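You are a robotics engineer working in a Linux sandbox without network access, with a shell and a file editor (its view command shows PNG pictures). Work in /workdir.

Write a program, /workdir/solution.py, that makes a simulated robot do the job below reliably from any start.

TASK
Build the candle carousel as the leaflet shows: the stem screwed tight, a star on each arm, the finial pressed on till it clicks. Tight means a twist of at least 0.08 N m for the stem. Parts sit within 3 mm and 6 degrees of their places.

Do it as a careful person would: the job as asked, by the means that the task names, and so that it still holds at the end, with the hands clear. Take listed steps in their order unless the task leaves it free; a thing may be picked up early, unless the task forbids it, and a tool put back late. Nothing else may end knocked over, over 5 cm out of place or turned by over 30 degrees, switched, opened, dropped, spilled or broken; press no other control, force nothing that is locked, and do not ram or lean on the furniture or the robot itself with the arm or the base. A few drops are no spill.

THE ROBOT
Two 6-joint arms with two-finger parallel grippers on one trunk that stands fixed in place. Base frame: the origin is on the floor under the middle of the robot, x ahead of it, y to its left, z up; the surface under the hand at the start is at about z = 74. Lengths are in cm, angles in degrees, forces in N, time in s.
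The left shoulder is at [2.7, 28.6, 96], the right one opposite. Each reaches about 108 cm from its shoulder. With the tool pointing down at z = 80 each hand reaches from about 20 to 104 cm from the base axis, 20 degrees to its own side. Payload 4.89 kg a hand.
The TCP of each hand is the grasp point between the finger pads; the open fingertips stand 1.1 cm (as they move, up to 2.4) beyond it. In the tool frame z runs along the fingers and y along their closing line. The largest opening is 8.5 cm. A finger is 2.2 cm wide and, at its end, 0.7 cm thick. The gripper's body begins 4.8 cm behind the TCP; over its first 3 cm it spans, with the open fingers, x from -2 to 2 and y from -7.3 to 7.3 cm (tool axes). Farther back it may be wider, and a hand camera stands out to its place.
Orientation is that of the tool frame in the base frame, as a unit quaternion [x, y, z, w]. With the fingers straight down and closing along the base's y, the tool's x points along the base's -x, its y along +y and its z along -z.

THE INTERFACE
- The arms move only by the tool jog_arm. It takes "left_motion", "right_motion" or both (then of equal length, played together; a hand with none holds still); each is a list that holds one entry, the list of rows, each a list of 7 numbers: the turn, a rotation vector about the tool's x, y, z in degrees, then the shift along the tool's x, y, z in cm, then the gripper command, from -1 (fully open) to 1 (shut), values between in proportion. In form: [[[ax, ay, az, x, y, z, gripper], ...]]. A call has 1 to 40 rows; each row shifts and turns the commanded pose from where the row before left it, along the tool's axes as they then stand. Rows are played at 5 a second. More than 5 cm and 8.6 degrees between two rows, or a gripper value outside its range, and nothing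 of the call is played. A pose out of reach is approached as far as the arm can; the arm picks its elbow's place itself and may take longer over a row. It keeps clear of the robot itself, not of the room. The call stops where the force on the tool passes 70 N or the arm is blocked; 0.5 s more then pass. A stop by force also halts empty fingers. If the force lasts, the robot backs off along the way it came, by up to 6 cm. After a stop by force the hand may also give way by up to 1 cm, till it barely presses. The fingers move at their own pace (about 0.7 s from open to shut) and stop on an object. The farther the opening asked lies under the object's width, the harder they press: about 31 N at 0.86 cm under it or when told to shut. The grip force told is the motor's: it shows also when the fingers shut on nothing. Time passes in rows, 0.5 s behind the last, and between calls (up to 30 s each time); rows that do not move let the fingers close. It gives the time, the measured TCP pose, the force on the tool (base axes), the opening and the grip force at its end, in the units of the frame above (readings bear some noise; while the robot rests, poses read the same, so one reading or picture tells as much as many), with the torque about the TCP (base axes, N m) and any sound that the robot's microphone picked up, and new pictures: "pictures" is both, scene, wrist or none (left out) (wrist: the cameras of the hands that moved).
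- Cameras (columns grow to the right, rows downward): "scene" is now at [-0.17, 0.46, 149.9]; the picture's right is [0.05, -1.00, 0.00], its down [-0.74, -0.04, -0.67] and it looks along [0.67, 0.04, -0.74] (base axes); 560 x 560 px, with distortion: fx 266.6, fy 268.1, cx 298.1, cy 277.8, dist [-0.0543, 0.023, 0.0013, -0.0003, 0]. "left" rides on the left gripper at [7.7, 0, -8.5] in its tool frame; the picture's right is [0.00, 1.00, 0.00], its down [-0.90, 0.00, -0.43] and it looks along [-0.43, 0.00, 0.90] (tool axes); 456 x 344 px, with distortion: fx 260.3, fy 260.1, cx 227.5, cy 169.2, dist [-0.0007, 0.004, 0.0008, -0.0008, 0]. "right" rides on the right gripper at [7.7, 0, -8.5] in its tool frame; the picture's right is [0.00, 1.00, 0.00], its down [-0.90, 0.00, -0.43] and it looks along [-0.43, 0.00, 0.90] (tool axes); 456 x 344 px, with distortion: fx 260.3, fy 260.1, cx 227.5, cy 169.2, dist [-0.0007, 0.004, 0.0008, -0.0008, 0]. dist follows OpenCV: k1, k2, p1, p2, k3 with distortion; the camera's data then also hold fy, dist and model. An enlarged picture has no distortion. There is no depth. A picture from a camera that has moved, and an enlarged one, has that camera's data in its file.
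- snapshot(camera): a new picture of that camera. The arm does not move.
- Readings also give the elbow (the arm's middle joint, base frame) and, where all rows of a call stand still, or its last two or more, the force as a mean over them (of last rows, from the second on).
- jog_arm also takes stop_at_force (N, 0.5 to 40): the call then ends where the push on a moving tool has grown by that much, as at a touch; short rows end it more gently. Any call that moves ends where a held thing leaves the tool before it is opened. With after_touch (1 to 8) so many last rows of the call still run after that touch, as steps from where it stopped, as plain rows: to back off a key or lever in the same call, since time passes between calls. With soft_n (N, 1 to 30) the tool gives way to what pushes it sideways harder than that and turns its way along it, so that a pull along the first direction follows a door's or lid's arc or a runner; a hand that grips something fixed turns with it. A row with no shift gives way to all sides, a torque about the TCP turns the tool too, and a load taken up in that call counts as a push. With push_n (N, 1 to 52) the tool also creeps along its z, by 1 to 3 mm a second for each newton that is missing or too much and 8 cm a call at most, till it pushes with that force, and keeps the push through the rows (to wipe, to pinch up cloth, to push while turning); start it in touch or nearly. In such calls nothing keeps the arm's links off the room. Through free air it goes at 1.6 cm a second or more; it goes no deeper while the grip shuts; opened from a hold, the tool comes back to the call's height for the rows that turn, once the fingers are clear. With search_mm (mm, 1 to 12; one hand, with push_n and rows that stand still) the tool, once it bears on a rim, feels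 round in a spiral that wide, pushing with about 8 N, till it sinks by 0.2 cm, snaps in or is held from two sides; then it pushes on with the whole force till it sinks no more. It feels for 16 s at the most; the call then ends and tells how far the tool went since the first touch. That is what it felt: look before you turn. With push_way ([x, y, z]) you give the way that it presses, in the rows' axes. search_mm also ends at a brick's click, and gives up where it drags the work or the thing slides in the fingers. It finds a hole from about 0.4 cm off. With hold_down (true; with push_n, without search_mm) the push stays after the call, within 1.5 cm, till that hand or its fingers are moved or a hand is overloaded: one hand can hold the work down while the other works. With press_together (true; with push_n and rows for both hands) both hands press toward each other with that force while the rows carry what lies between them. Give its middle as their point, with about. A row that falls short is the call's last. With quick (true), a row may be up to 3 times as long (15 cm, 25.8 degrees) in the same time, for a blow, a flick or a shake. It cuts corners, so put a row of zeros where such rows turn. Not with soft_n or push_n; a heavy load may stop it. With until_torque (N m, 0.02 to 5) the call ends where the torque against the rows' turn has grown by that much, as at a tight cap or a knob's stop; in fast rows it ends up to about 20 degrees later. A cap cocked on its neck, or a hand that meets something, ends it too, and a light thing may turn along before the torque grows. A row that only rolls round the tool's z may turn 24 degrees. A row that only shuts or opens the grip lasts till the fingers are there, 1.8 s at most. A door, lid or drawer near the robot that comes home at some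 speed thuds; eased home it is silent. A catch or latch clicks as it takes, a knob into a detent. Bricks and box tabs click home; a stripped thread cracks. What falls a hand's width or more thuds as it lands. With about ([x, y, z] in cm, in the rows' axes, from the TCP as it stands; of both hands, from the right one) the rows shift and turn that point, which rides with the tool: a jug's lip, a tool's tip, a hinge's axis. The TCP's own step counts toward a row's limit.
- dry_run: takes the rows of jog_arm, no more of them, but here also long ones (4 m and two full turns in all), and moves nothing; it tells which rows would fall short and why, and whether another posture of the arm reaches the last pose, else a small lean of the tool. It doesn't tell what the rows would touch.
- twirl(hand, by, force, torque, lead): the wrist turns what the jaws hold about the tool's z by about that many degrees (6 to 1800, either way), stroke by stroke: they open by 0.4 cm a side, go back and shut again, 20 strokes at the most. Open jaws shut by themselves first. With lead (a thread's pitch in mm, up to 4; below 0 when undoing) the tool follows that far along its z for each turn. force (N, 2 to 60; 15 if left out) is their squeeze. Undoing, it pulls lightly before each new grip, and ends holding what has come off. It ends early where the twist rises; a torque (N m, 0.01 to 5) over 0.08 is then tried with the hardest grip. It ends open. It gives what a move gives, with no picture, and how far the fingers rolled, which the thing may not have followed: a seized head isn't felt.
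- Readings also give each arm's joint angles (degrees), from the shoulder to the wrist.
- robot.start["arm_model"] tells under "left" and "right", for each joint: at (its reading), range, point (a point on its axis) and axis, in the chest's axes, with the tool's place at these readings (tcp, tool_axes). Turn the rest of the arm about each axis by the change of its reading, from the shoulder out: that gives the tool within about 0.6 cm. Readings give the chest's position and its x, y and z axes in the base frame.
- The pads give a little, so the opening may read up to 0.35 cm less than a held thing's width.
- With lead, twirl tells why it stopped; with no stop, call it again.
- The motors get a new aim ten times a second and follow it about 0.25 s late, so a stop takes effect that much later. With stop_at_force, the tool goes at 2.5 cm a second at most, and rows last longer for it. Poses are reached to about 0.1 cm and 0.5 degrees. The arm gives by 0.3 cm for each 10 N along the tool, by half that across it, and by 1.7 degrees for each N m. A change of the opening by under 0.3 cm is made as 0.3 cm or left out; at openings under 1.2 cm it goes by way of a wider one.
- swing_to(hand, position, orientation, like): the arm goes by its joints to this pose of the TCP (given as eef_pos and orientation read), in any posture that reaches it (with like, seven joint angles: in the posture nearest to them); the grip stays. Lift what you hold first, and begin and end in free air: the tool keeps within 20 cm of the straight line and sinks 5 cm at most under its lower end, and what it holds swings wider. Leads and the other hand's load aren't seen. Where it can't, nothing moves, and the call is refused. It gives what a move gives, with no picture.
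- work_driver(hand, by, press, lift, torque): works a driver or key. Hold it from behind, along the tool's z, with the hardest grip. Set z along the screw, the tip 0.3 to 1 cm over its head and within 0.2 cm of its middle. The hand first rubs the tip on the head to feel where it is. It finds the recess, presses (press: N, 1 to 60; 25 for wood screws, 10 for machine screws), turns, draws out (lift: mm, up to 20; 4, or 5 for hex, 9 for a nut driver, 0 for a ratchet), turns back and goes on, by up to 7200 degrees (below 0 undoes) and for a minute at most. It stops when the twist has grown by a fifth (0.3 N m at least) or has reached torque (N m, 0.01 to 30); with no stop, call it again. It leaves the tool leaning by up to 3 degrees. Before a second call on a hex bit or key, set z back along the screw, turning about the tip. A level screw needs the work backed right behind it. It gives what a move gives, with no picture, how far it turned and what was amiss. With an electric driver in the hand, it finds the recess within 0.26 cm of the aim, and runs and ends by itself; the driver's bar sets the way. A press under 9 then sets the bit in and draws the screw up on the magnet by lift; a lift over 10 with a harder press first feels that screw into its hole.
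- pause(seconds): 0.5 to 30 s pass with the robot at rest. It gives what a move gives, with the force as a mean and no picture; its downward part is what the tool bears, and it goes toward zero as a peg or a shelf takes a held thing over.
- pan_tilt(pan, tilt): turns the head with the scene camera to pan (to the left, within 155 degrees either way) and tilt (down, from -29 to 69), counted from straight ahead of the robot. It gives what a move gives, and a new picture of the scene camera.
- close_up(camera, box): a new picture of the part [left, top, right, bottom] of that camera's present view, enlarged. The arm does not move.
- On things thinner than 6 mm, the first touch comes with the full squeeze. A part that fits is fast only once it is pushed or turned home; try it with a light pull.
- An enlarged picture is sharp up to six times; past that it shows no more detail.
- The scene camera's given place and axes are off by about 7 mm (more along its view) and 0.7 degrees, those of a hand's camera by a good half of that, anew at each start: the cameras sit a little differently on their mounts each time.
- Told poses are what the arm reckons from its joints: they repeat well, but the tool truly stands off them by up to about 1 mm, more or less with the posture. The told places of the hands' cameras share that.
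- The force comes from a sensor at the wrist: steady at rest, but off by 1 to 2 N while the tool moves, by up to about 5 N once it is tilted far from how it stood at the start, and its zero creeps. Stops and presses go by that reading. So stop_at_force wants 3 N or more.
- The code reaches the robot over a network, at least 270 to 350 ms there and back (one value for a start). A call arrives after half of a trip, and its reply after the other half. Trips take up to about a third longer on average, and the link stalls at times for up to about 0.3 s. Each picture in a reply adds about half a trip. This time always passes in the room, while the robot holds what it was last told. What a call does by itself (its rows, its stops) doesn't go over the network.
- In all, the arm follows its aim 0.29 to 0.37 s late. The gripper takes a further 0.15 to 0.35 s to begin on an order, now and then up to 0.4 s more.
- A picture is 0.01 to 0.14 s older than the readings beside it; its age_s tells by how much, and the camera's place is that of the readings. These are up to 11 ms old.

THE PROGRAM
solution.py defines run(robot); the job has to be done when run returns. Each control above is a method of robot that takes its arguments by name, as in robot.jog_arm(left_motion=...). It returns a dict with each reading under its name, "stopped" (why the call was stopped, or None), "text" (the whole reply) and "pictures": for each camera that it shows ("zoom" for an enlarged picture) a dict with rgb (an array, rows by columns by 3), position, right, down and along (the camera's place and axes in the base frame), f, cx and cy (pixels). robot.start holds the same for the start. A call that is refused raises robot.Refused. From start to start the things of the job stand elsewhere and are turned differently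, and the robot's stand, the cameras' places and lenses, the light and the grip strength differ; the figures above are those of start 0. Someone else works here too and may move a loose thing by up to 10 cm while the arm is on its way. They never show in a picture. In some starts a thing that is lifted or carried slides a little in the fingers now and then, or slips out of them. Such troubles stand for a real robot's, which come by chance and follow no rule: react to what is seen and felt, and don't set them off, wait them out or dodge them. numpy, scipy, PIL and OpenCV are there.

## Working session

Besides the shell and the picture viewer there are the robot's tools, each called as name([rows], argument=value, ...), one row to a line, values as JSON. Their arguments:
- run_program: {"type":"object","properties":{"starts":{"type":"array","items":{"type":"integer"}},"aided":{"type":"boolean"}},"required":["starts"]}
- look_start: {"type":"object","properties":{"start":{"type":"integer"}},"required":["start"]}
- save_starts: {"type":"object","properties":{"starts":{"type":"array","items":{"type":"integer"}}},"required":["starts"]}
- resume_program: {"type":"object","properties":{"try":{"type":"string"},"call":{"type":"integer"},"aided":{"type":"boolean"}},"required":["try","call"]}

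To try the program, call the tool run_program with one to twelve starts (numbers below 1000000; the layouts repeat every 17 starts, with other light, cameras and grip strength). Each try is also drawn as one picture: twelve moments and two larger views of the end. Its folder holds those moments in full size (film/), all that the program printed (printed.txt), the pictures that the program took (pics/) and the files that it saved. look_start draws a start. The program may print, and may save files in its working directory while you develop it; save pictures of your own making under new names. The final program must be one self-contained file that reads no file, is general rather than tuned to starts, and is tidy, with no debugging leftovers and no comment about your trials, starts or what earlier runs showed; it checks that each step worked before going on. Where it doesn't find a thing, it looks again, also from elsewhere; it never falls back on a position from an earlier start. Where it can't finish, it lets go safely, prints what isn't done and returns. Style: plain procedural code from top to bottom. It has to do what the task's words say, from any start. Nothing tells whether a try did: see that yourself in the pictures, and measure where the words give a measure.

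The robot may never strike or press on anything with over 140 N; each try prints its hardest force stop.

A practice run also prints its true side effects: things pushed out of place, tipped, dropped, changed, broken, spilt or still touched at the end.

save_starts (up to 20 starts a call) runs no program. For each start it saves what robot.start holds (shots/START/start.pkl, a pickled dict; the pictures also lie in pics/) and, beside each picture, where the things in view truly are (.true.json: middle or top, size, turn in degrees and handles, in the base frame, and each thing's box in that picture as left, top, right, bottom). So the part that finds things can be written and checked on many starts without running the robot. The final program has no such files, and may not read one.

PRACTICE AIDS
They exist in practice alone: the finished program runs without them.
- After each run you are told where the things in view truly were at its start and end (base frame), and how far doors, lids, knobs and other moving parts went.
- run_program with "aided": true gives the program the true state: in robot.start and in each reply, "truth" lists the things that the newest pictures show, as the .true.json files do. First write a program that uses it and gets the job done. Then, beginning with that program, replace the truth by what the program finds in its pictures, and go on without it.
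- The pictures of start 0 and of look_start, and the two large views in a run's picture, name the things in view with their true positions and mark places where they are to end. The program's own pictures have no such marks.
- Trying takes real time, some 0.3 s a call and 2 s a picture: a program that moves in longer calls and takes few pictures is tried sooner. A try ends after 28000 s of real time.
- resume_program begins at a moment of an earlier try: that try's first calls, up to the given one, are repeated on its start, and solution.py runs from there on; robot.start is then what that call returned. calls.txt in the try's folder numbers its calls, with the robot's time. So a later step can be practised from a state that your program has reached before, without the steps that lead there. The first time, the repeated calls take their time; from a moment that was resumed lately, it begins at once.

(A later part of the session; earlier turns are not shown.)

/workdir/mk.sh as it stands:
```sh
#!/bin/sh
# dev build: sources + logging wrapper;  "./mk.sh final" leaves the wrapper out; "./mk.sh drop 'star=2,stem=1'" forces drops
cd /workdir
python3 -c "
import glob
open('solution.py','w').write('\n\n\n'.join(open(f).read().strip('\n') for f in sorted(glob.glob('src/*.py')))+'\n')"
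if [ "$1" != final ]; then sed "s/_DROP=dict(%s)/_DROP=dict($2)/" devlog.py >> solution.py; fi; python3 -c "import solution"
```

run_program(starts=[75,76,77,78,79,80,81,82,83,84,85,86], aided=true)

```text
start 75: the program ran to its end; ended at 688 s after 286 calls; force stops 0; side effects: none; picture: runs/030_start75/film.png
truly, at the start (base frame, cm): carousel base middle [88.9, -5.7, 75.3], turned -114.0 degrees; red tea light middle [75.5, -13.9, 74.7], turned -155.0 degrees; red tea light middle [83.3, -27.4, 74.7], turned -168.0 degrees; red tea light middle [74.5, -35.3, 74.7], turned 165.0 degrees; three-armed crown middle [90.4, 23.1, 76.1], turned -66.0 degrees; star charm middle [93.9, -21.4, 78.9], turned -179.0 degrees; star charm middle [94.0, -28.4, 78.9], turned -179.0 degrees; star charm middle [94.2, -35.4, 78.9], turned -179.0 degrees; fan wheel middle [87.1, 34.7, 76.4], turned -66.0 degrees; stem middle [95.9, 14.6, 82.7], turned -156.0 degrees; finial middle [88.7, -42.3, 75.3], turned 153.0 degrees; peg board middle [91.5, 24.6, 75.4], turned -66.0 degrees; star stand middle [94.2, -28.4, 77.6], turned -89.0 degrees
truly, at the end (base frame, cm): carousel base middle [71.3, -1.9, 75.3], turned -114.0 degrees; red tea light middle [70.8, 2.5, 75.6], turned -120.0 degrees; red tea light middle [75.2, -3.7, 75.6], turned -147.0 degrees; red tea light middle [67.6, -4.4, 75.6], turned -174.0 degrees; three-armed crown middle [69.8, -1.2, 86.5], turned -114.0 degrees; star charm middle [71.9, -8.3, 84.7], turned -84.0 degrees; star charm middle [65.2, 0.8, 84.7], turned 155.0 degrees; star charm middle [76.6, 2.0, 84.7], turned 35.0 degrees; fan wheel middle [71.3, -1.9, 88.6], turned -99.0 degrees; stem middle [71.3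, -1.9, 83.2], turned -165.0 degrees; finial middle [71.3, -1.9, 91.2], turned -171.0 degrees; peg board middle [91.5, 24.6, 75.4], turned -66.0 degrees; star stand middle [94.2, -28.4, 77.6], turned -89.0 degrees
t=681.6 The carousel is built.
real 1172s

start 76: the program ran to its end; ended at 728 s after 316 calls; force stops 0; side effects: none; picture: runs/030_start76/film.png
truly, at the start (base frame, cm): carousel base middle [85.4, -4.6, 75.3], turned -91.0 degrees; red tea light middle [79.4, -18.9, 74.7], turned 174.0 degrees; red tea light middle [86.5, -27.0, 74.7], turned 165.0 degrees; red tea light middle [70.6, -21.8, 74.7], turned -149.0 degrees; three-armed crown middle [91.2, 23.5, 76.1], turned -114.0 degrees; star charm middle [99.1, -22.9, 78.9], turned 166.0 degrees; star charm middle [97.4, -29.7, 78.9], turned 166.0 degrees; star charm middle [95.6, -36.5, 78.9], turned 166.0 degrees; fan wheel middle [97.5, 33.8, 76.4], turned -114.0 degrees; stem middle [88.5, 13.7, 82.7], turned 156.0 degrees; finial middle [85.2, -43.2, 75.3], turned -173.0 degrees; peg board middle [93.0, 23.8, 75.4], turned -114.0 degrees; star stand middle [97.5, -29.7, 77.6], turned -104.0 degrees
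truly, at the end (base frame, cm): carousel base middle [71.1, -1.9, 75.3], turned -92.0 degrees; red tea light middle [68.8, -5.7, 75.6], turned -174.0 degrees; red tea light middle [75.5, -1.9, 75.6], turned 180.0 degrees; red tea light middle [69.0, 2.0, 75.6], turned -165.0 degrees; three-armed crown middle [69.5, -1.8, 86.5], turned -92.0 degrees; star charm middle [74.2, -7.6, 84.7], turned -63.0 degrees; star charm middle [64.5, -1.6, 84.7], turned 178.0 degrees; star charm middle [74.6, 3.7, 84.7], turned 61.0 degrees; fan wheel middle [71.1, -1.8, 88.6], turned -136.0 degrees; stem middle [71.1, -1.9, 83.2], turned 154.0 degrees; finial middle [71.1, -1.9, 91.2], turned -129.0 degrees; peg board middle [93.0, 23.8, 75.4], turned -114.0 degrees; star stand middle [97.5, -29.7, 77.6], turned -104.0 degrees
t=722.0 The carousel is built.
real 1230s

start 77: the program ran to its end; ended at 862 s after 346 calls; force stops 0; side effects: none; picture: runs/030_start77/film.png
truly, at the start (base frame, cm): carousel base middle [89.3, -8.0, 75.3], turned -90.0 degrees; red tea light middle [74.0, -16.4, 74.7], turned -153.0 degrees; red tea light middle [83.7, -27.5, 74.7], turned 150.0 degrees; red tea light middle [75.0, -27.5, 74.7], turned -150.0 degrees; three-armed crown middle [89.7, 19.4, 76.1], turned -66.0 degrees; star charm middle [94.9, -21.6, 78.9], turned 178.0 degrees; star charm middle [94.7, -28.6, 78.9], turned 178.0 degrees; star charm middle [94.5, -35.6, 78.9], turned 178.0 degrees; fan wheel middle [86.3, 31.0, 76.4], turned -66.0 degrees; stem middle [95.3, 11.0, 82.7], turned -156.0 degrees; finial middle [80.8, -44.6, 75.3], turned -179.0 degrees; star stand middle [94.9, -28.6, 77.6], turned -92.0 degrees; peg board middle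 [90.8, 21.0, 75.4], turned -66.0 degrees
truly, at the end (base frame, cm): carousel base middle [71.4, -2.0, 75.3], turned -92.0 degrees; red tea light middle [75.8, -2.1, 75.6], turned -155.0 degrees; red tea light middle [69.0, -5.7, 75.6], turned 164.0 degrees; red tea light middle [69.3, 1.9, 75.6], turned -167.0 degrees; three-armed crown middle [69.8, -1.9, 86.5], turned -92.0 degrees; star charm middle [74.5, -7.8, 84.7], turned -61.0 degrees; star charm middle [64.8, -1.7, 84.7], turned 178.0 degrees; star charm middle [74.9, 3.6, 84.7], turned 58.0 degrees; fan wheel middle [71.4, -1.9, 88.6], turned -92.0 degrees; stem middle [71.4, -2.0, 83.2], turned -169.0 degrees; finial middle [71.4, -2.0, 91.2], turned -135.0 degrees; peg board middle [90.8, 21.0, 75.4], turned -66.0 degrees; star stand middle [94.9, -28.6, 77.6], turned -92.0 degrees
t=501.2 Setback: the star slipped out of the fingers.
t=600.0 Setback: the star slipped out of the fingers.
t=856.4 The carousel is built.
real 1608s

start 78: the program ran to its end; ended at 785 s after 346 calls; force stops 0; side effects: none; picture: runs/030_start78/film.png
truly, at the start (base frame, cm): carousel base middle [90.9, -7.8, 75.3], turned -89.0 degrees; red tea light middle [74.6, -11.7, 74.7], turned -170.0 degrees; red tea light middle [83.4, -23.2, 74.7], turned 166.0 degrees; red tea light middle [83.9, -34.6, 74.7], turned 169.0 degrees; three-armed crown middle [77.1, 20.3, 76.1], turned -65.0 degrees; star charm middle [93.2, -27.3, 78.9], turned -179.0 degrees; star charm middle [93.3, -34.3, 78.9], turned -179.0 degrees; star charm middle [93.4, -41.3, 78.9], turned -179.0 degrees; fan wheel middle [73.6, 31.9, 76.4], turned -65.0 degrees; stem middle [82.8, 11.9, 82.7], turned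 -155.0 degrees; finial middle [78.9, -34.4, 75.3], turned -165.0 degrees; peg board middle [78.2, 21.9, 75.4], turned -65.0 degrees; star stand middle [93.5, -34.3, 77.6], turned -89.0 degrees
truly, at the end (base frame, cm): carousel base middle [71.3, 0.3, 75.3], turned -90.0 degrees; red tea light middle [69.0, -3.5, 75.6], turned -171.0 degrees; red tea light middle [69.1, 4.2, 75.6], turned 151.0 degrees; red tea light middle [75.7, 0.3, 75.6], turned -176.0 degrees; three-armed crown middle [69.6, 0.4, 86.5], turned -90.0 degrees; star charm middle [74.6, -5.3, 84.7], turned -60.0 degrees; star charm middle [64.7, 0.3, 84.7], turned -180.0 degrees; star charm middle [74.5, 6.1, 84.7], turned 60.0 degrees; fan wheel middle [71.2, 0.3, 88.6], turned -119.0 degrees; stem middle [71.3, 0.3, 83.2], turned -154.0 degrees; finial middle [71.3, 0.3, 91.2], turned -135.0 degrees; peg board middle [78.2, 21.9, 75.4], turned -65.0 degrees; star stand middle [93.4, -34.3, 77.6], turned -89.0 degrees
t=605.2 Setback: the fan slipped out of the fingers.
t=647.0 Setback: the fan slipped out of the fingers.
t=779.5 The carousel is built.
real 1340s

start 79: the program ran to its end; ended at 692 s after 298 calls; force stops 0; side effects: none; picture: runs/030_start79/film.png
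truly, at the start (base frame, cm): carousel base middle [85.5, -5.9, 75.3], turned -57.0 degrees; red tea light middle [79.8, -21.2, 74.7], turned 169.0 degrees; red tea light middle [77.2, -28.8, 74.7], turned 170.0 degrees; red tea light middle [85.3, -39.5, 74.7], turned -172.0 degrees; three-armed crown middle [88.5, 19.3, 76.1], turned -101.0 degrees; star charm middle [93.4, -24.4, 78.9], turned -178.0 degrees; star charm middle [93.6, -31.4, 78.9], turned -178.0 degrees; star charm middle [93.9, -38.4, 78.9], turned -178.0 degrees; fan wheel middle [92.4, 30.8, 76.4], turned -101.0 degrees; stem middle [88.1, 9.2, 82.7], turned 169.0 degrees; finial middle [79.4, -40.6, 75.3], turned 169.0 degrees; peg board middle [90.3, 20.0, 75.4], turned -101.0 degrees
truly, at the end (base frame, cm): carousel base middle [71.2, -1.9, 75.3], turned -58.0 degrees; red tea light middle [71.3, -6.3, 75.6], turned -143.0 degrees; red tea light middle [74.8, 0.4, 75.6], turned -172.0 degrees; red tea light middle [67.2, 0.2, 75.6], turned -137.0 degrees; three-armed crown middle [71.1, -0.3, 86.5], turned -179.0 degrees; star charm middle [76.8, -5.1, 84.7], turned -30.0 degrees; star charm middle [65.5, -5.2, 84.7], turned -148.0 degrees; star charm middle [71.0, 4.7, 84.7], turned 91.0 degrees; fan wheel middle [71.1, -1.9, 88.6], turned -134.0 degrees; stem middle [71.2, -1.9, 83.2], turned 158.0 degrees; finial middle [71.2, -1.9, 91.2], turned -158.0 degrees; peg board middle [90.3, 20.0, 75.4], turned -101.0 degrees; star stand middle [93.8, -31.4, 77.6], turned -88.0 degrees
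t=686.6 The carousel is built.
real 1175s

start 80: the program ran to its end; ended at 693 s after 304 calls; force stops 0; side effects: none; picture: runs/030_start80/film.png
truly, at the start (base frame, cm): carousel base middle [89.8, -5.5, 75.3], turned -65.0 degrees; red tea light middle [82.3, -20.0, 74.7], turned 159.0 degrees; red tea light middle [76.6, -26.8, 74.7], turned -174.0 degrees; red tea light middle [76.8, -37.3, 74.7], turned -148.0 degrees; three-armed crown middle [82.7, 23.7, 76.1], turned -91.0 degrees; star charm middle [91.5, -21.2, 78.9], turned -169.0 degrees; star charm middle [92.8, -28.1, 78.9], turned -169.0 degrees; star charm middle [94.2, -35.0, 78.9], turned -169.0 degrees; fan wheel middle [84.5, 35.7, 76.4], turned -91.0 degrees; stem middle [84.1, 13.7, 82.7], turned 179.0 degrees; finial middle [88.8, -42.7, 75.3], turned -155.0 degrees; star stand middle [93.0, -28.1, 77.6], turned -79.0 degrees; peg board middle [84.3, 24.7, 75.4], turned -91.0 degrees
truly, at the end (base frame, cm): carousel base middle [71.2, -2.1, 75.3], turned -67.0 degrees; red tea light middle [75.2, -0.3, 75.6], turned -178.0 degrees; red tea light middle [67.7, 0.6, 75.6], turned -166.0 degrees; red tea light middle [70.6, -6.5, 75.6], turned -110.0 degrees; three-armed crown middle [69.7, -2.6, 86.5], turned -68.0 degrees; star charm middle [76.3, -6.1, 84.7], turned -37.0 degrees; star charm middle [65.1, -4.5, 84.7], turned -158.0 degrees; star charm middle [72.1, 4.5, 84.7], turned 84.0 degrees; fan wheel middle [71.1, -2.1, 88.6], turned -113.0 degrees; stem middle [71.2, -2.1, 83.2], turned 173.0 degrees; finial middle [71.2, -2.1, 91.2], turned -116.0 degrees; peg board middle [84.3, 24.7, 75.4], turned -91.0 degrees; star stand middle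 [93.0, -28.1, 77.6], turned -79.0 degrees
t=687.2 The carousel is built.
real 1238s

start 81: the program ran to its end; ended at 695 s after 293 calls; force stops 0; side effects: none; picture: runs/030_start81/film.png
truly, at the start (base frame, cm): carousel base middle [86.5, -4.1, 75.3], turned -69.0 degrees; red tea light middle [71.8, -10.0, 74.7], turned -161.0 degrees; red tea light middle [78.2, -27.3, 74.7], turned 143.0 degrees; red tea light middle [82.1, -35.6, 74.7], turned 158.0 degrees; three-armed crown middle [89.2, 24.1, 76.1], turned -101.0 degrees; star charm middle [94.1, -26.3, 78.9], turned -175.0 degrees; star charm middle [94.8, -33.2, 78.9], turned -175.0 degrees; star charm middle [95.4, -40.2, 78.9], turned -175.0 degrees; fan wheel middle [93.1, 35.5, 76.4], turned -101.0 degrees; stem middle [88.8, 14.0, 82.7], turned 169.0 degrees; finial middle [84.9, -45.5, 75.3], turned 152.0 degrees
truly, at the end (base frame, cm): carousel base middle [72.1, 0.8, 75.3], turned -69.0 degrees; red tea light middle [71.3, -3.5, 75.6], turned 174.0 degrees; red tea light middle [68.7, 3.6, 75.6], turned 149.0 degrees; red tea light middle [76.1, 2.3, 75.6], turned 179.0 degrees; three-armed crown middle [70.6, 0.3, 86.5], turned -71.0 degrees; star charm middle [77.1, -3.5, 84.7], turned -39.0 degrees; star charm middle [65.9, -1.4, 84.7], turned -161.0 degrees; star charm middle [73.3, 7.3, 84.7], turned 79.0 degrees; fan wheel middle [72.1, 0.7, 88.6], turned -131.0 degrees; stem middle [72.1, 0.8, 83.2], turned 159.0 degrees; finial middle [72.1, 0.8, 91.2], turned -172.0 degrees; peg board middle [91.0, 24.7, 75.4], turned -101.0 degrees; star stand middle [94.9, -33.2, 77.6], turned -85.0 degrees
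t=689.7 The carousel is built.
real 1154s

start 82: the program ran to its end; ended at 724 s after 299 calls; force stops 0; side effects: none; picture: runs/030_start82/film.png
truly, at the start (base frame, cm): carousel base middle [89.6, -7.6, 75.3], turned -100.0 degrees; red tea light middle [76.2, -20.1, 74.7], turned 174.0 degrees; red tea light middle [86.8, -25.5, 74.7], turned 166.0 degrees; red tea light middle [88.4, -32.3, 74.7], turned 164.0 degrees; three-armed crown middle [76.8, 23.3, 76.1], turned -113.0 degrees; star charm middle [97.1, -27.9, 78.9], turned 177.0 degrees; star charm middle [96.7, -34.9, 78.9], turned 177.0 degrees; star charm middle [96.3, -41.9, 78.9], turned 177.0 degrees; fan wheel middle [83.0, 33.7, 76.4], turned -113.0 degrees; stem middle [74.3, 13.5, 82.7], turned 157.0 degrees; finial middle [74.6, -36.9, 75.3], turned -153.0 degrees; peg board middle [78.6, 23.6, 75.4], turned -113.0 degrees; star stand middle [96.9, -34.9, 77.6], turned -93.0 degrees
truly, at the end (base frame, cm): carousel base middle [71.0, -2.0, 75.3], turned -100.0 degrees; red tea light middle [68.1, -5.4, 75.6], turned -167.0 degrees; red tea light middle [75.4, -2.9, 75.6], turned -173.0 degrees; red tea light middle [69.5, 2.1, 75.6], turned -131.0 degrees; three-armed crown middle [69.4, -1.7, 86.5], turned -101.0 degrees; star charm middle [73.2, -8.2, 84.7], turned -71.0 degrees; star charm middle [64.6, -0.8, 84.7], turned 168.0 degrees; star charm middle [75.3, 2.9, 84.7], turned 49.0 degrees; fan wheel middle [71.0, -2.0, 88.6], turned -145.0 degrees; stem middle [71.0, -2.0, 83.2], turned 148.0 degrees; finial middle [71.0, -2.0, 91.2], turned -133.0 degrees; peg board middle [78.6, 23.6, 75.4], turned -113.0 degrees; star stand middle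 [96.9, -34.9, 77.6], turned -93.0 degrees
t=717.9 The carousel is built.
real 1245s

start 83: the program ran to its end; ended at 739 s after 294 calls; force stops 0; side effects: none; picture: runs/030_start83/film.png
truly, at the start (base frame, cm): carousel base middle [86.7, -7.3, 75.3], turned -73.0 degrees; red tea light middle [76.5, -20.2, 74.7], turned -170.0 degrees; red tea light middle [80.1, -28.0, 74.7], turned 171.0 degrees; red tea light middle [72.5, -33.8, 74.7], turned 157.0 degrees; three-armed crown middle [82.7, 18.8, 76.1], turned -103.0 degrees; star charm middle [92.3, -24.0, 78.9], turned 180.0 degrees; star charm middle [92.3, -31.0, 78.9], turned 180.0 degrees; star charm middle [92.3, -38.0, 78.9], turned 180.0 degrees; fan wheel middle [87.0, 30.1, 76.4], turned -103.0 degrees; stem middle [82.0, 8.7, 82.7], turned 167.0 degrees; finial middle [88.2, -46.0, 75.3], turned -157.0 degrees; peg board middle [84.5, 19.4, 75.4], turned -103.0 degrees; star stand middle [92.5, -31.0, 77.6], turned -90.0 degrees
truly, at the end (base frame, cm): carousel base middle [71.3, -1.9, 75.3], turned -88.0 degrees; red tea light middle [69.0, 1.8, 75.6], turned 177.0 degrees; red tea light middle [75.7, -1.8, 75.6], turned -172.0 degrees; red tea light middle [69.3, -5.8, 75.6], turned 173.0 degrees; three-armed crown middle [69.7, -2.0, 86.5], turned -88.0 degrees; star charm middle [74.8, -7.5, 84.7], turned -58.0 degrees; star charm middle [64.8, -2.1, 84.7], turned -180.0 degrees; star charm middle [74.4, 3.9, 84.7], turned 61.0 degrees; fan wheel middle [71.3, -1.9, 88.6], turned -132.0 degrees; stem middle [71.3, -1.9, 83.2], turned 156.0 degrees; finial middle [71.3, -1.9, 91.2], turned -155.0 degrees; peg board middle [84.5, 19.4, 75.4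], turned -103.0 degrees; star stand middle [92.5, -31.1, 77.6], turned -90.0 degrees
t=733.4 The carousel is built.
real 1317s

start 84: the program ran to its end; ended at 856 s after 328 calls; force stops 0; side effects: none; picture: runs/030_start84/film.png
truly, at the start (base frame, cm): carousel base middle [91.0, -9.3, 75.3], turned -92.0 degrees; red tea light middle [75.4, -11.8, 74.7], turned -145.0 degrees; red tea light middle [80.5, -27.6, 74.7], turned 171.0 degrees; red tea light middle [83.9, -21.3, 74.7], turned 163.0 degrees; three-armed crown middle [83.6, 22.4, 76.1], turned -119.0 degrees; star charm middle [98.4, -24.3, 78.9], turned 167.0 degrees; star charm middle [96.7, -31.1, 78.9], turned 167.0 degrees; star charm middle [95.1, -37.9, 78.9], turned 167.0 degrees; fan wheel middle [90.8, 32.1, 76.4], turned -119.0 degrees; stem middle [80.2, 12.9, 82.7], turned 151.0 degrees; finial middle [97.8, -45.8, 75.3], turned -160.0 degrees; peg board middle [85.5, 22.5, 75.4], turned -119.0 degrees
truly, at the end (base frame, cm): carousel base middle [72.5, 0.6, 75.3], turned -93.0 degrees; red tea light middle [76.9, 0.4, 75.6], turned -133.0 degrees; red tea light middle [70.6, 4.5, 75.6], turned 152.0 degrees; red tea light middle [70.1, -3.2, 75.6], turned -170.0 degrees; three-armed crown middle [70.9, 0.6, 86.5], turned -92.0 degrees; star charm middle [75.6, -5.2, 84.7], turned -61.0 degrees; star charm middle [65.9, 0.8, 84.7], turned 177.0 degrees; star charm middle [76.0, 6.2, 84.7], turned 57.0 degrees; fan wheel middle [72.5, 0.6, 88.6], turned -137.0 degrees; stem middle [72.5, 0.6, 83.2], turned 149.0 degrees; finial middle [72.5, 0.6, 91.2], turned -100.0 degrees; peg board middle [85.5, 22.5, 75.4], turned -119.0 degrees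; star stand middle [96.9, -31.2, 77.6], turned -104.0 degrees
t=557.9 Setback: the star slipped out of the fingers.
t=850.5 The carousel is built.
real 1444s

start 85: the program ran to its end; ended at 784 s after 332 calls; force stops 0; side effects: none; picture: runs/030_start85/film.png
truly, at the start (base frame, cm): carousel base middle [92.1, -2.8, 75.3], turned -89.0 degrees; red tea light middle [74.1, -16.7, 74.7], turned 152.0 degrees; red tea light middle [79.8, -24.3, 74.7], turned -152.0 degrees; red tea light middle [72.0, -29.3, 74.7], turned 176.0 degrees; three-armed crown middle [80.8, 22.2, 76.1], turned -93.0 degrees; star charm middle [92.9, -17.5, 78.9], turned -175.0 degrees; star charm middle [93.5, -24.5, 78.9], turned -175.0 degrees; star charm middle [94.0, -31.5, 78.9], turned -175.0 degrees; fan wheel middle [83.1, 34.1, 76.4], turned -93.0 degrees; stem middle [81.9, 12.2, 82.7], turned 177.0 degrees; finial middle [78.0, -40.1, 75.3], turned 167.0 degrees; peg board middle [82.5, 23.1, 75.4], turned -93.0 degrees; star stand middle [93.7, -24.5, 77.6], turned -85.0 degrees
truly, at the end (base frame, cm): carousel base middle [71.6, -1.9, 75.3], turned -90.0 degrees; red tea light middle [69.3, -5.7, 75.6], turned 151.0 degrees; red tea light middle [75.9, -1.8, 75.6], turned -137.0 degrees; red tea light middle [69.4, 2.0, 75.6], turned 160.0 degrees; three-armed crown middle [70.0, -1.8, 86.5], turned -90.0 degrees; star charm middle [74.8, -7.5, 84.7], turned -61.0 degrees; star charm middle [65.0, -1.8, 84.7], turned 178.0 degrees; star charm middle [74.9, 3.8, 84.7], turned 59.0 degrees; fan wheel middle [71.5, -1.8, 88.6], turned -120.0 degrees; stem middle [71.6, -1.9, 83.2], turned -76.0 degrees; finial middle [71.6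, -1.9, 91.2], turned -163.0 degrees; peg board middle [82.5, 23.1, 75.4], turned -93.0 degrees; star stand middle [93.6, -24.5, 77.6], turned -85.0 degrees
t=181.3 Setback: the stem slipped out of the fingers.
t=778.6 The carousel is built.
real 1387s

start 86: the program ran to its end; ended at 662 s after 290 calls; force stops 0; side effects: none; picture: runs/030_start86/film.png
truly, at the start (base frame, cm): carousel base middle [87.9, -5.4, 75.3], turned -94.0 degrees; red tea light middle [72.3, -13.8, 74.7], turned 173.0 degrees; red tea light middle [85.0, -19.2, 74.7], turned -149.0 degrees; red tea light middle [83.7, -28.8, 74.7], turned 174.0 degrees; three-armed crown middle [89.6, 23.4, 76.1], turned -111.0 degrees; star charm middle [94.5, -18.7, 78.9], turned 180.0 degrees; star charm middle [94.4, -25.7, 78.9], turned 180.0 degrees; star charm middle [94.4, -32.7, 78.9], turned 180.0 degrees; fan wheel middle [95.3, 34.1, 76.4], turned -111.0 degrees; stem middle [87.5, 13.5, 82.7], turned 159.0 degrees; finial middle [94.0, -41.5, 75.3], turned -171.0 degrees; star stand middle [94.6, -25.7, 77.6], turned -90.0 degrees; peg board middle [91.4, 23.8, 75.4], turned -111.0 degrees
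truly, at the end (base frame, cm): carousel base middle [71.2, -2.1, 75.3], turned -94.0 degrees; red tea light middle [69.3, 1.9, 75.6], turned 138.0 degrees; red tea light middle [68.7, -5.7, 75.6], turned -124.0 degrees; red tea light middle [75.6, -2.4, 75.6], turned -160.0 degrees; three-armed crown middle [69.6, -2.0, 86.5], turned -94.0 degrees; star charm middle [74.0, -8.0, 84.7], turned -65.0 degrees; star charm middle [64.7, -1.6, 84.7], turned 174.0 degrees; star charm middle [74.9, 3.3, 84.7], turned 55.0 degrees; fan wheel middle [71.2, -2.1, 88.6], turned -139.0 degrees; stem middle [71.2, -2.1, 83.2], turned 155.0 degrees; finial middle [71.2, -2.1, 91.2], turned -146.0 degrees; peg board middle [91.4, 23.8, 75.4], turned -111.0 degrees; star stand middle [94.6, -25.7, 77.6], turned -90.0 degrees
t=656.6 The carousel is built.
real 1171s
```

View /workdir/runs/030_start85/film.png

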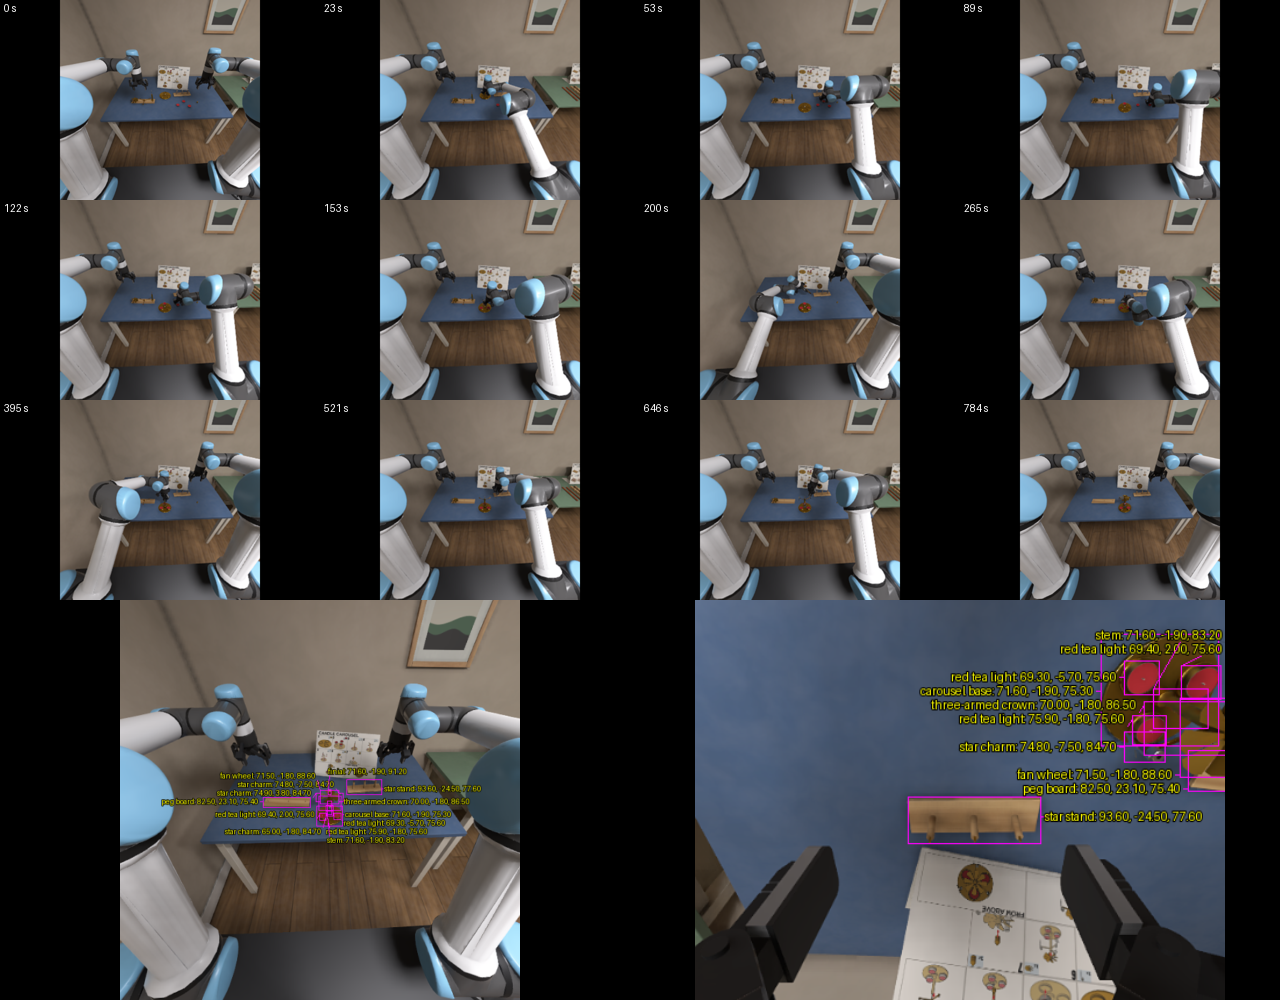

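```bash
cd /workdir && ls runs/030_start85 && cat runs/030_start85/printed.txt | head; grep -n "twirl" runs/030_start8[456]/log.txt | cut -c1-400
```

```text
calls.txt
film
film.png
log.txt
pics
printed.txt
rec.pkl
solution.py
t=181.3 Setback: the stem slipped out of the fingers.
t=778.6 The carousel is built.
real 1387s
runs/030_start84/log.txt:90:[123|285.2]     twirl l (72.50 0.45 86.55) F (0.7 0.1 -0.5) gap 2.43  ['fingers rolled: 1060.0', 'strokes: 7']
runs/030_start84/log.txt:91:[124|350.0]     twirl l (72.45 0.49 86.45) F (1.4 0.0 -0.3) gap 2.43 the twist at the wrist rose to the torque asked for ['fingers rolled: 402.0', 'strokes: 7', 'stopped: the twist at the wrist rose to the torque asked for']
runs/030_start85/log.txt:110:[143|370.8]     twirl l (71.58 -1.86 86.55) F (-0.4 0.5 0.3) gap 2.44  ['fingers rolled: 1050.0', 'strokes: 7']
runs/030_start85/log.txt:111:[144|394.9]     twirl l (71.57 -1.87 86.52) F (-0.7 0.5 -0.4) gap 2.44 the twist at the wrist rose to the torque asked for ['fingers rolled: 39.0', 'strokes: 2', 'stopped: the twist at the wrist rose to the torque asked for']
runs/030_start86/log.txt:90:[122|280.1]     twirl l (71.24 -2.13 86.57) F (1.1 0.1 0.2) gap 2.4  ['fingers rolled: 1060.0', 'strokes: 7']
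runs/030_start86/log.txt:91:[123|301.0]     twirl l (71.23 -2.12 86.55) F (0.0 0.6 0.2) gap 2.4 the twist at the wrist rose to the torque asked for ['fingers rolled: 9.0', 'strokes: 2', 'stopped: the twist at the wrist rose to the torque asked for']
```

```bash
cd /workdir && ./mk.sh final && wc -l solution.py && grep -n -i "debug\|truth\|pickle\|open(" solution.py; python3 -m pyflakes solution.py 2>/dev/null; tail -n 12 solution.py; md5sum solution.py
```

```text
1796 solution.py
    })
    steps = [("getting ready", get_ready), ("the base", place_base), ("the tea lights", place_tea_lights),
             ("the stem", place_stem), ("the crown", place_crown), ("the stars", hang_stars),
             ("the fan", place_fan), ("the finial", place_finial)]
    try:
        while steps:
            steps[0][1]()
            steps.pop(0)
        print("The carousel is built.")
    except Setback:
        print("Not done:", ", ".join(name for name, _ in steps))
    clear_hands()
cc95c567ae4604c134fbe15735ed865e  solution.py
```

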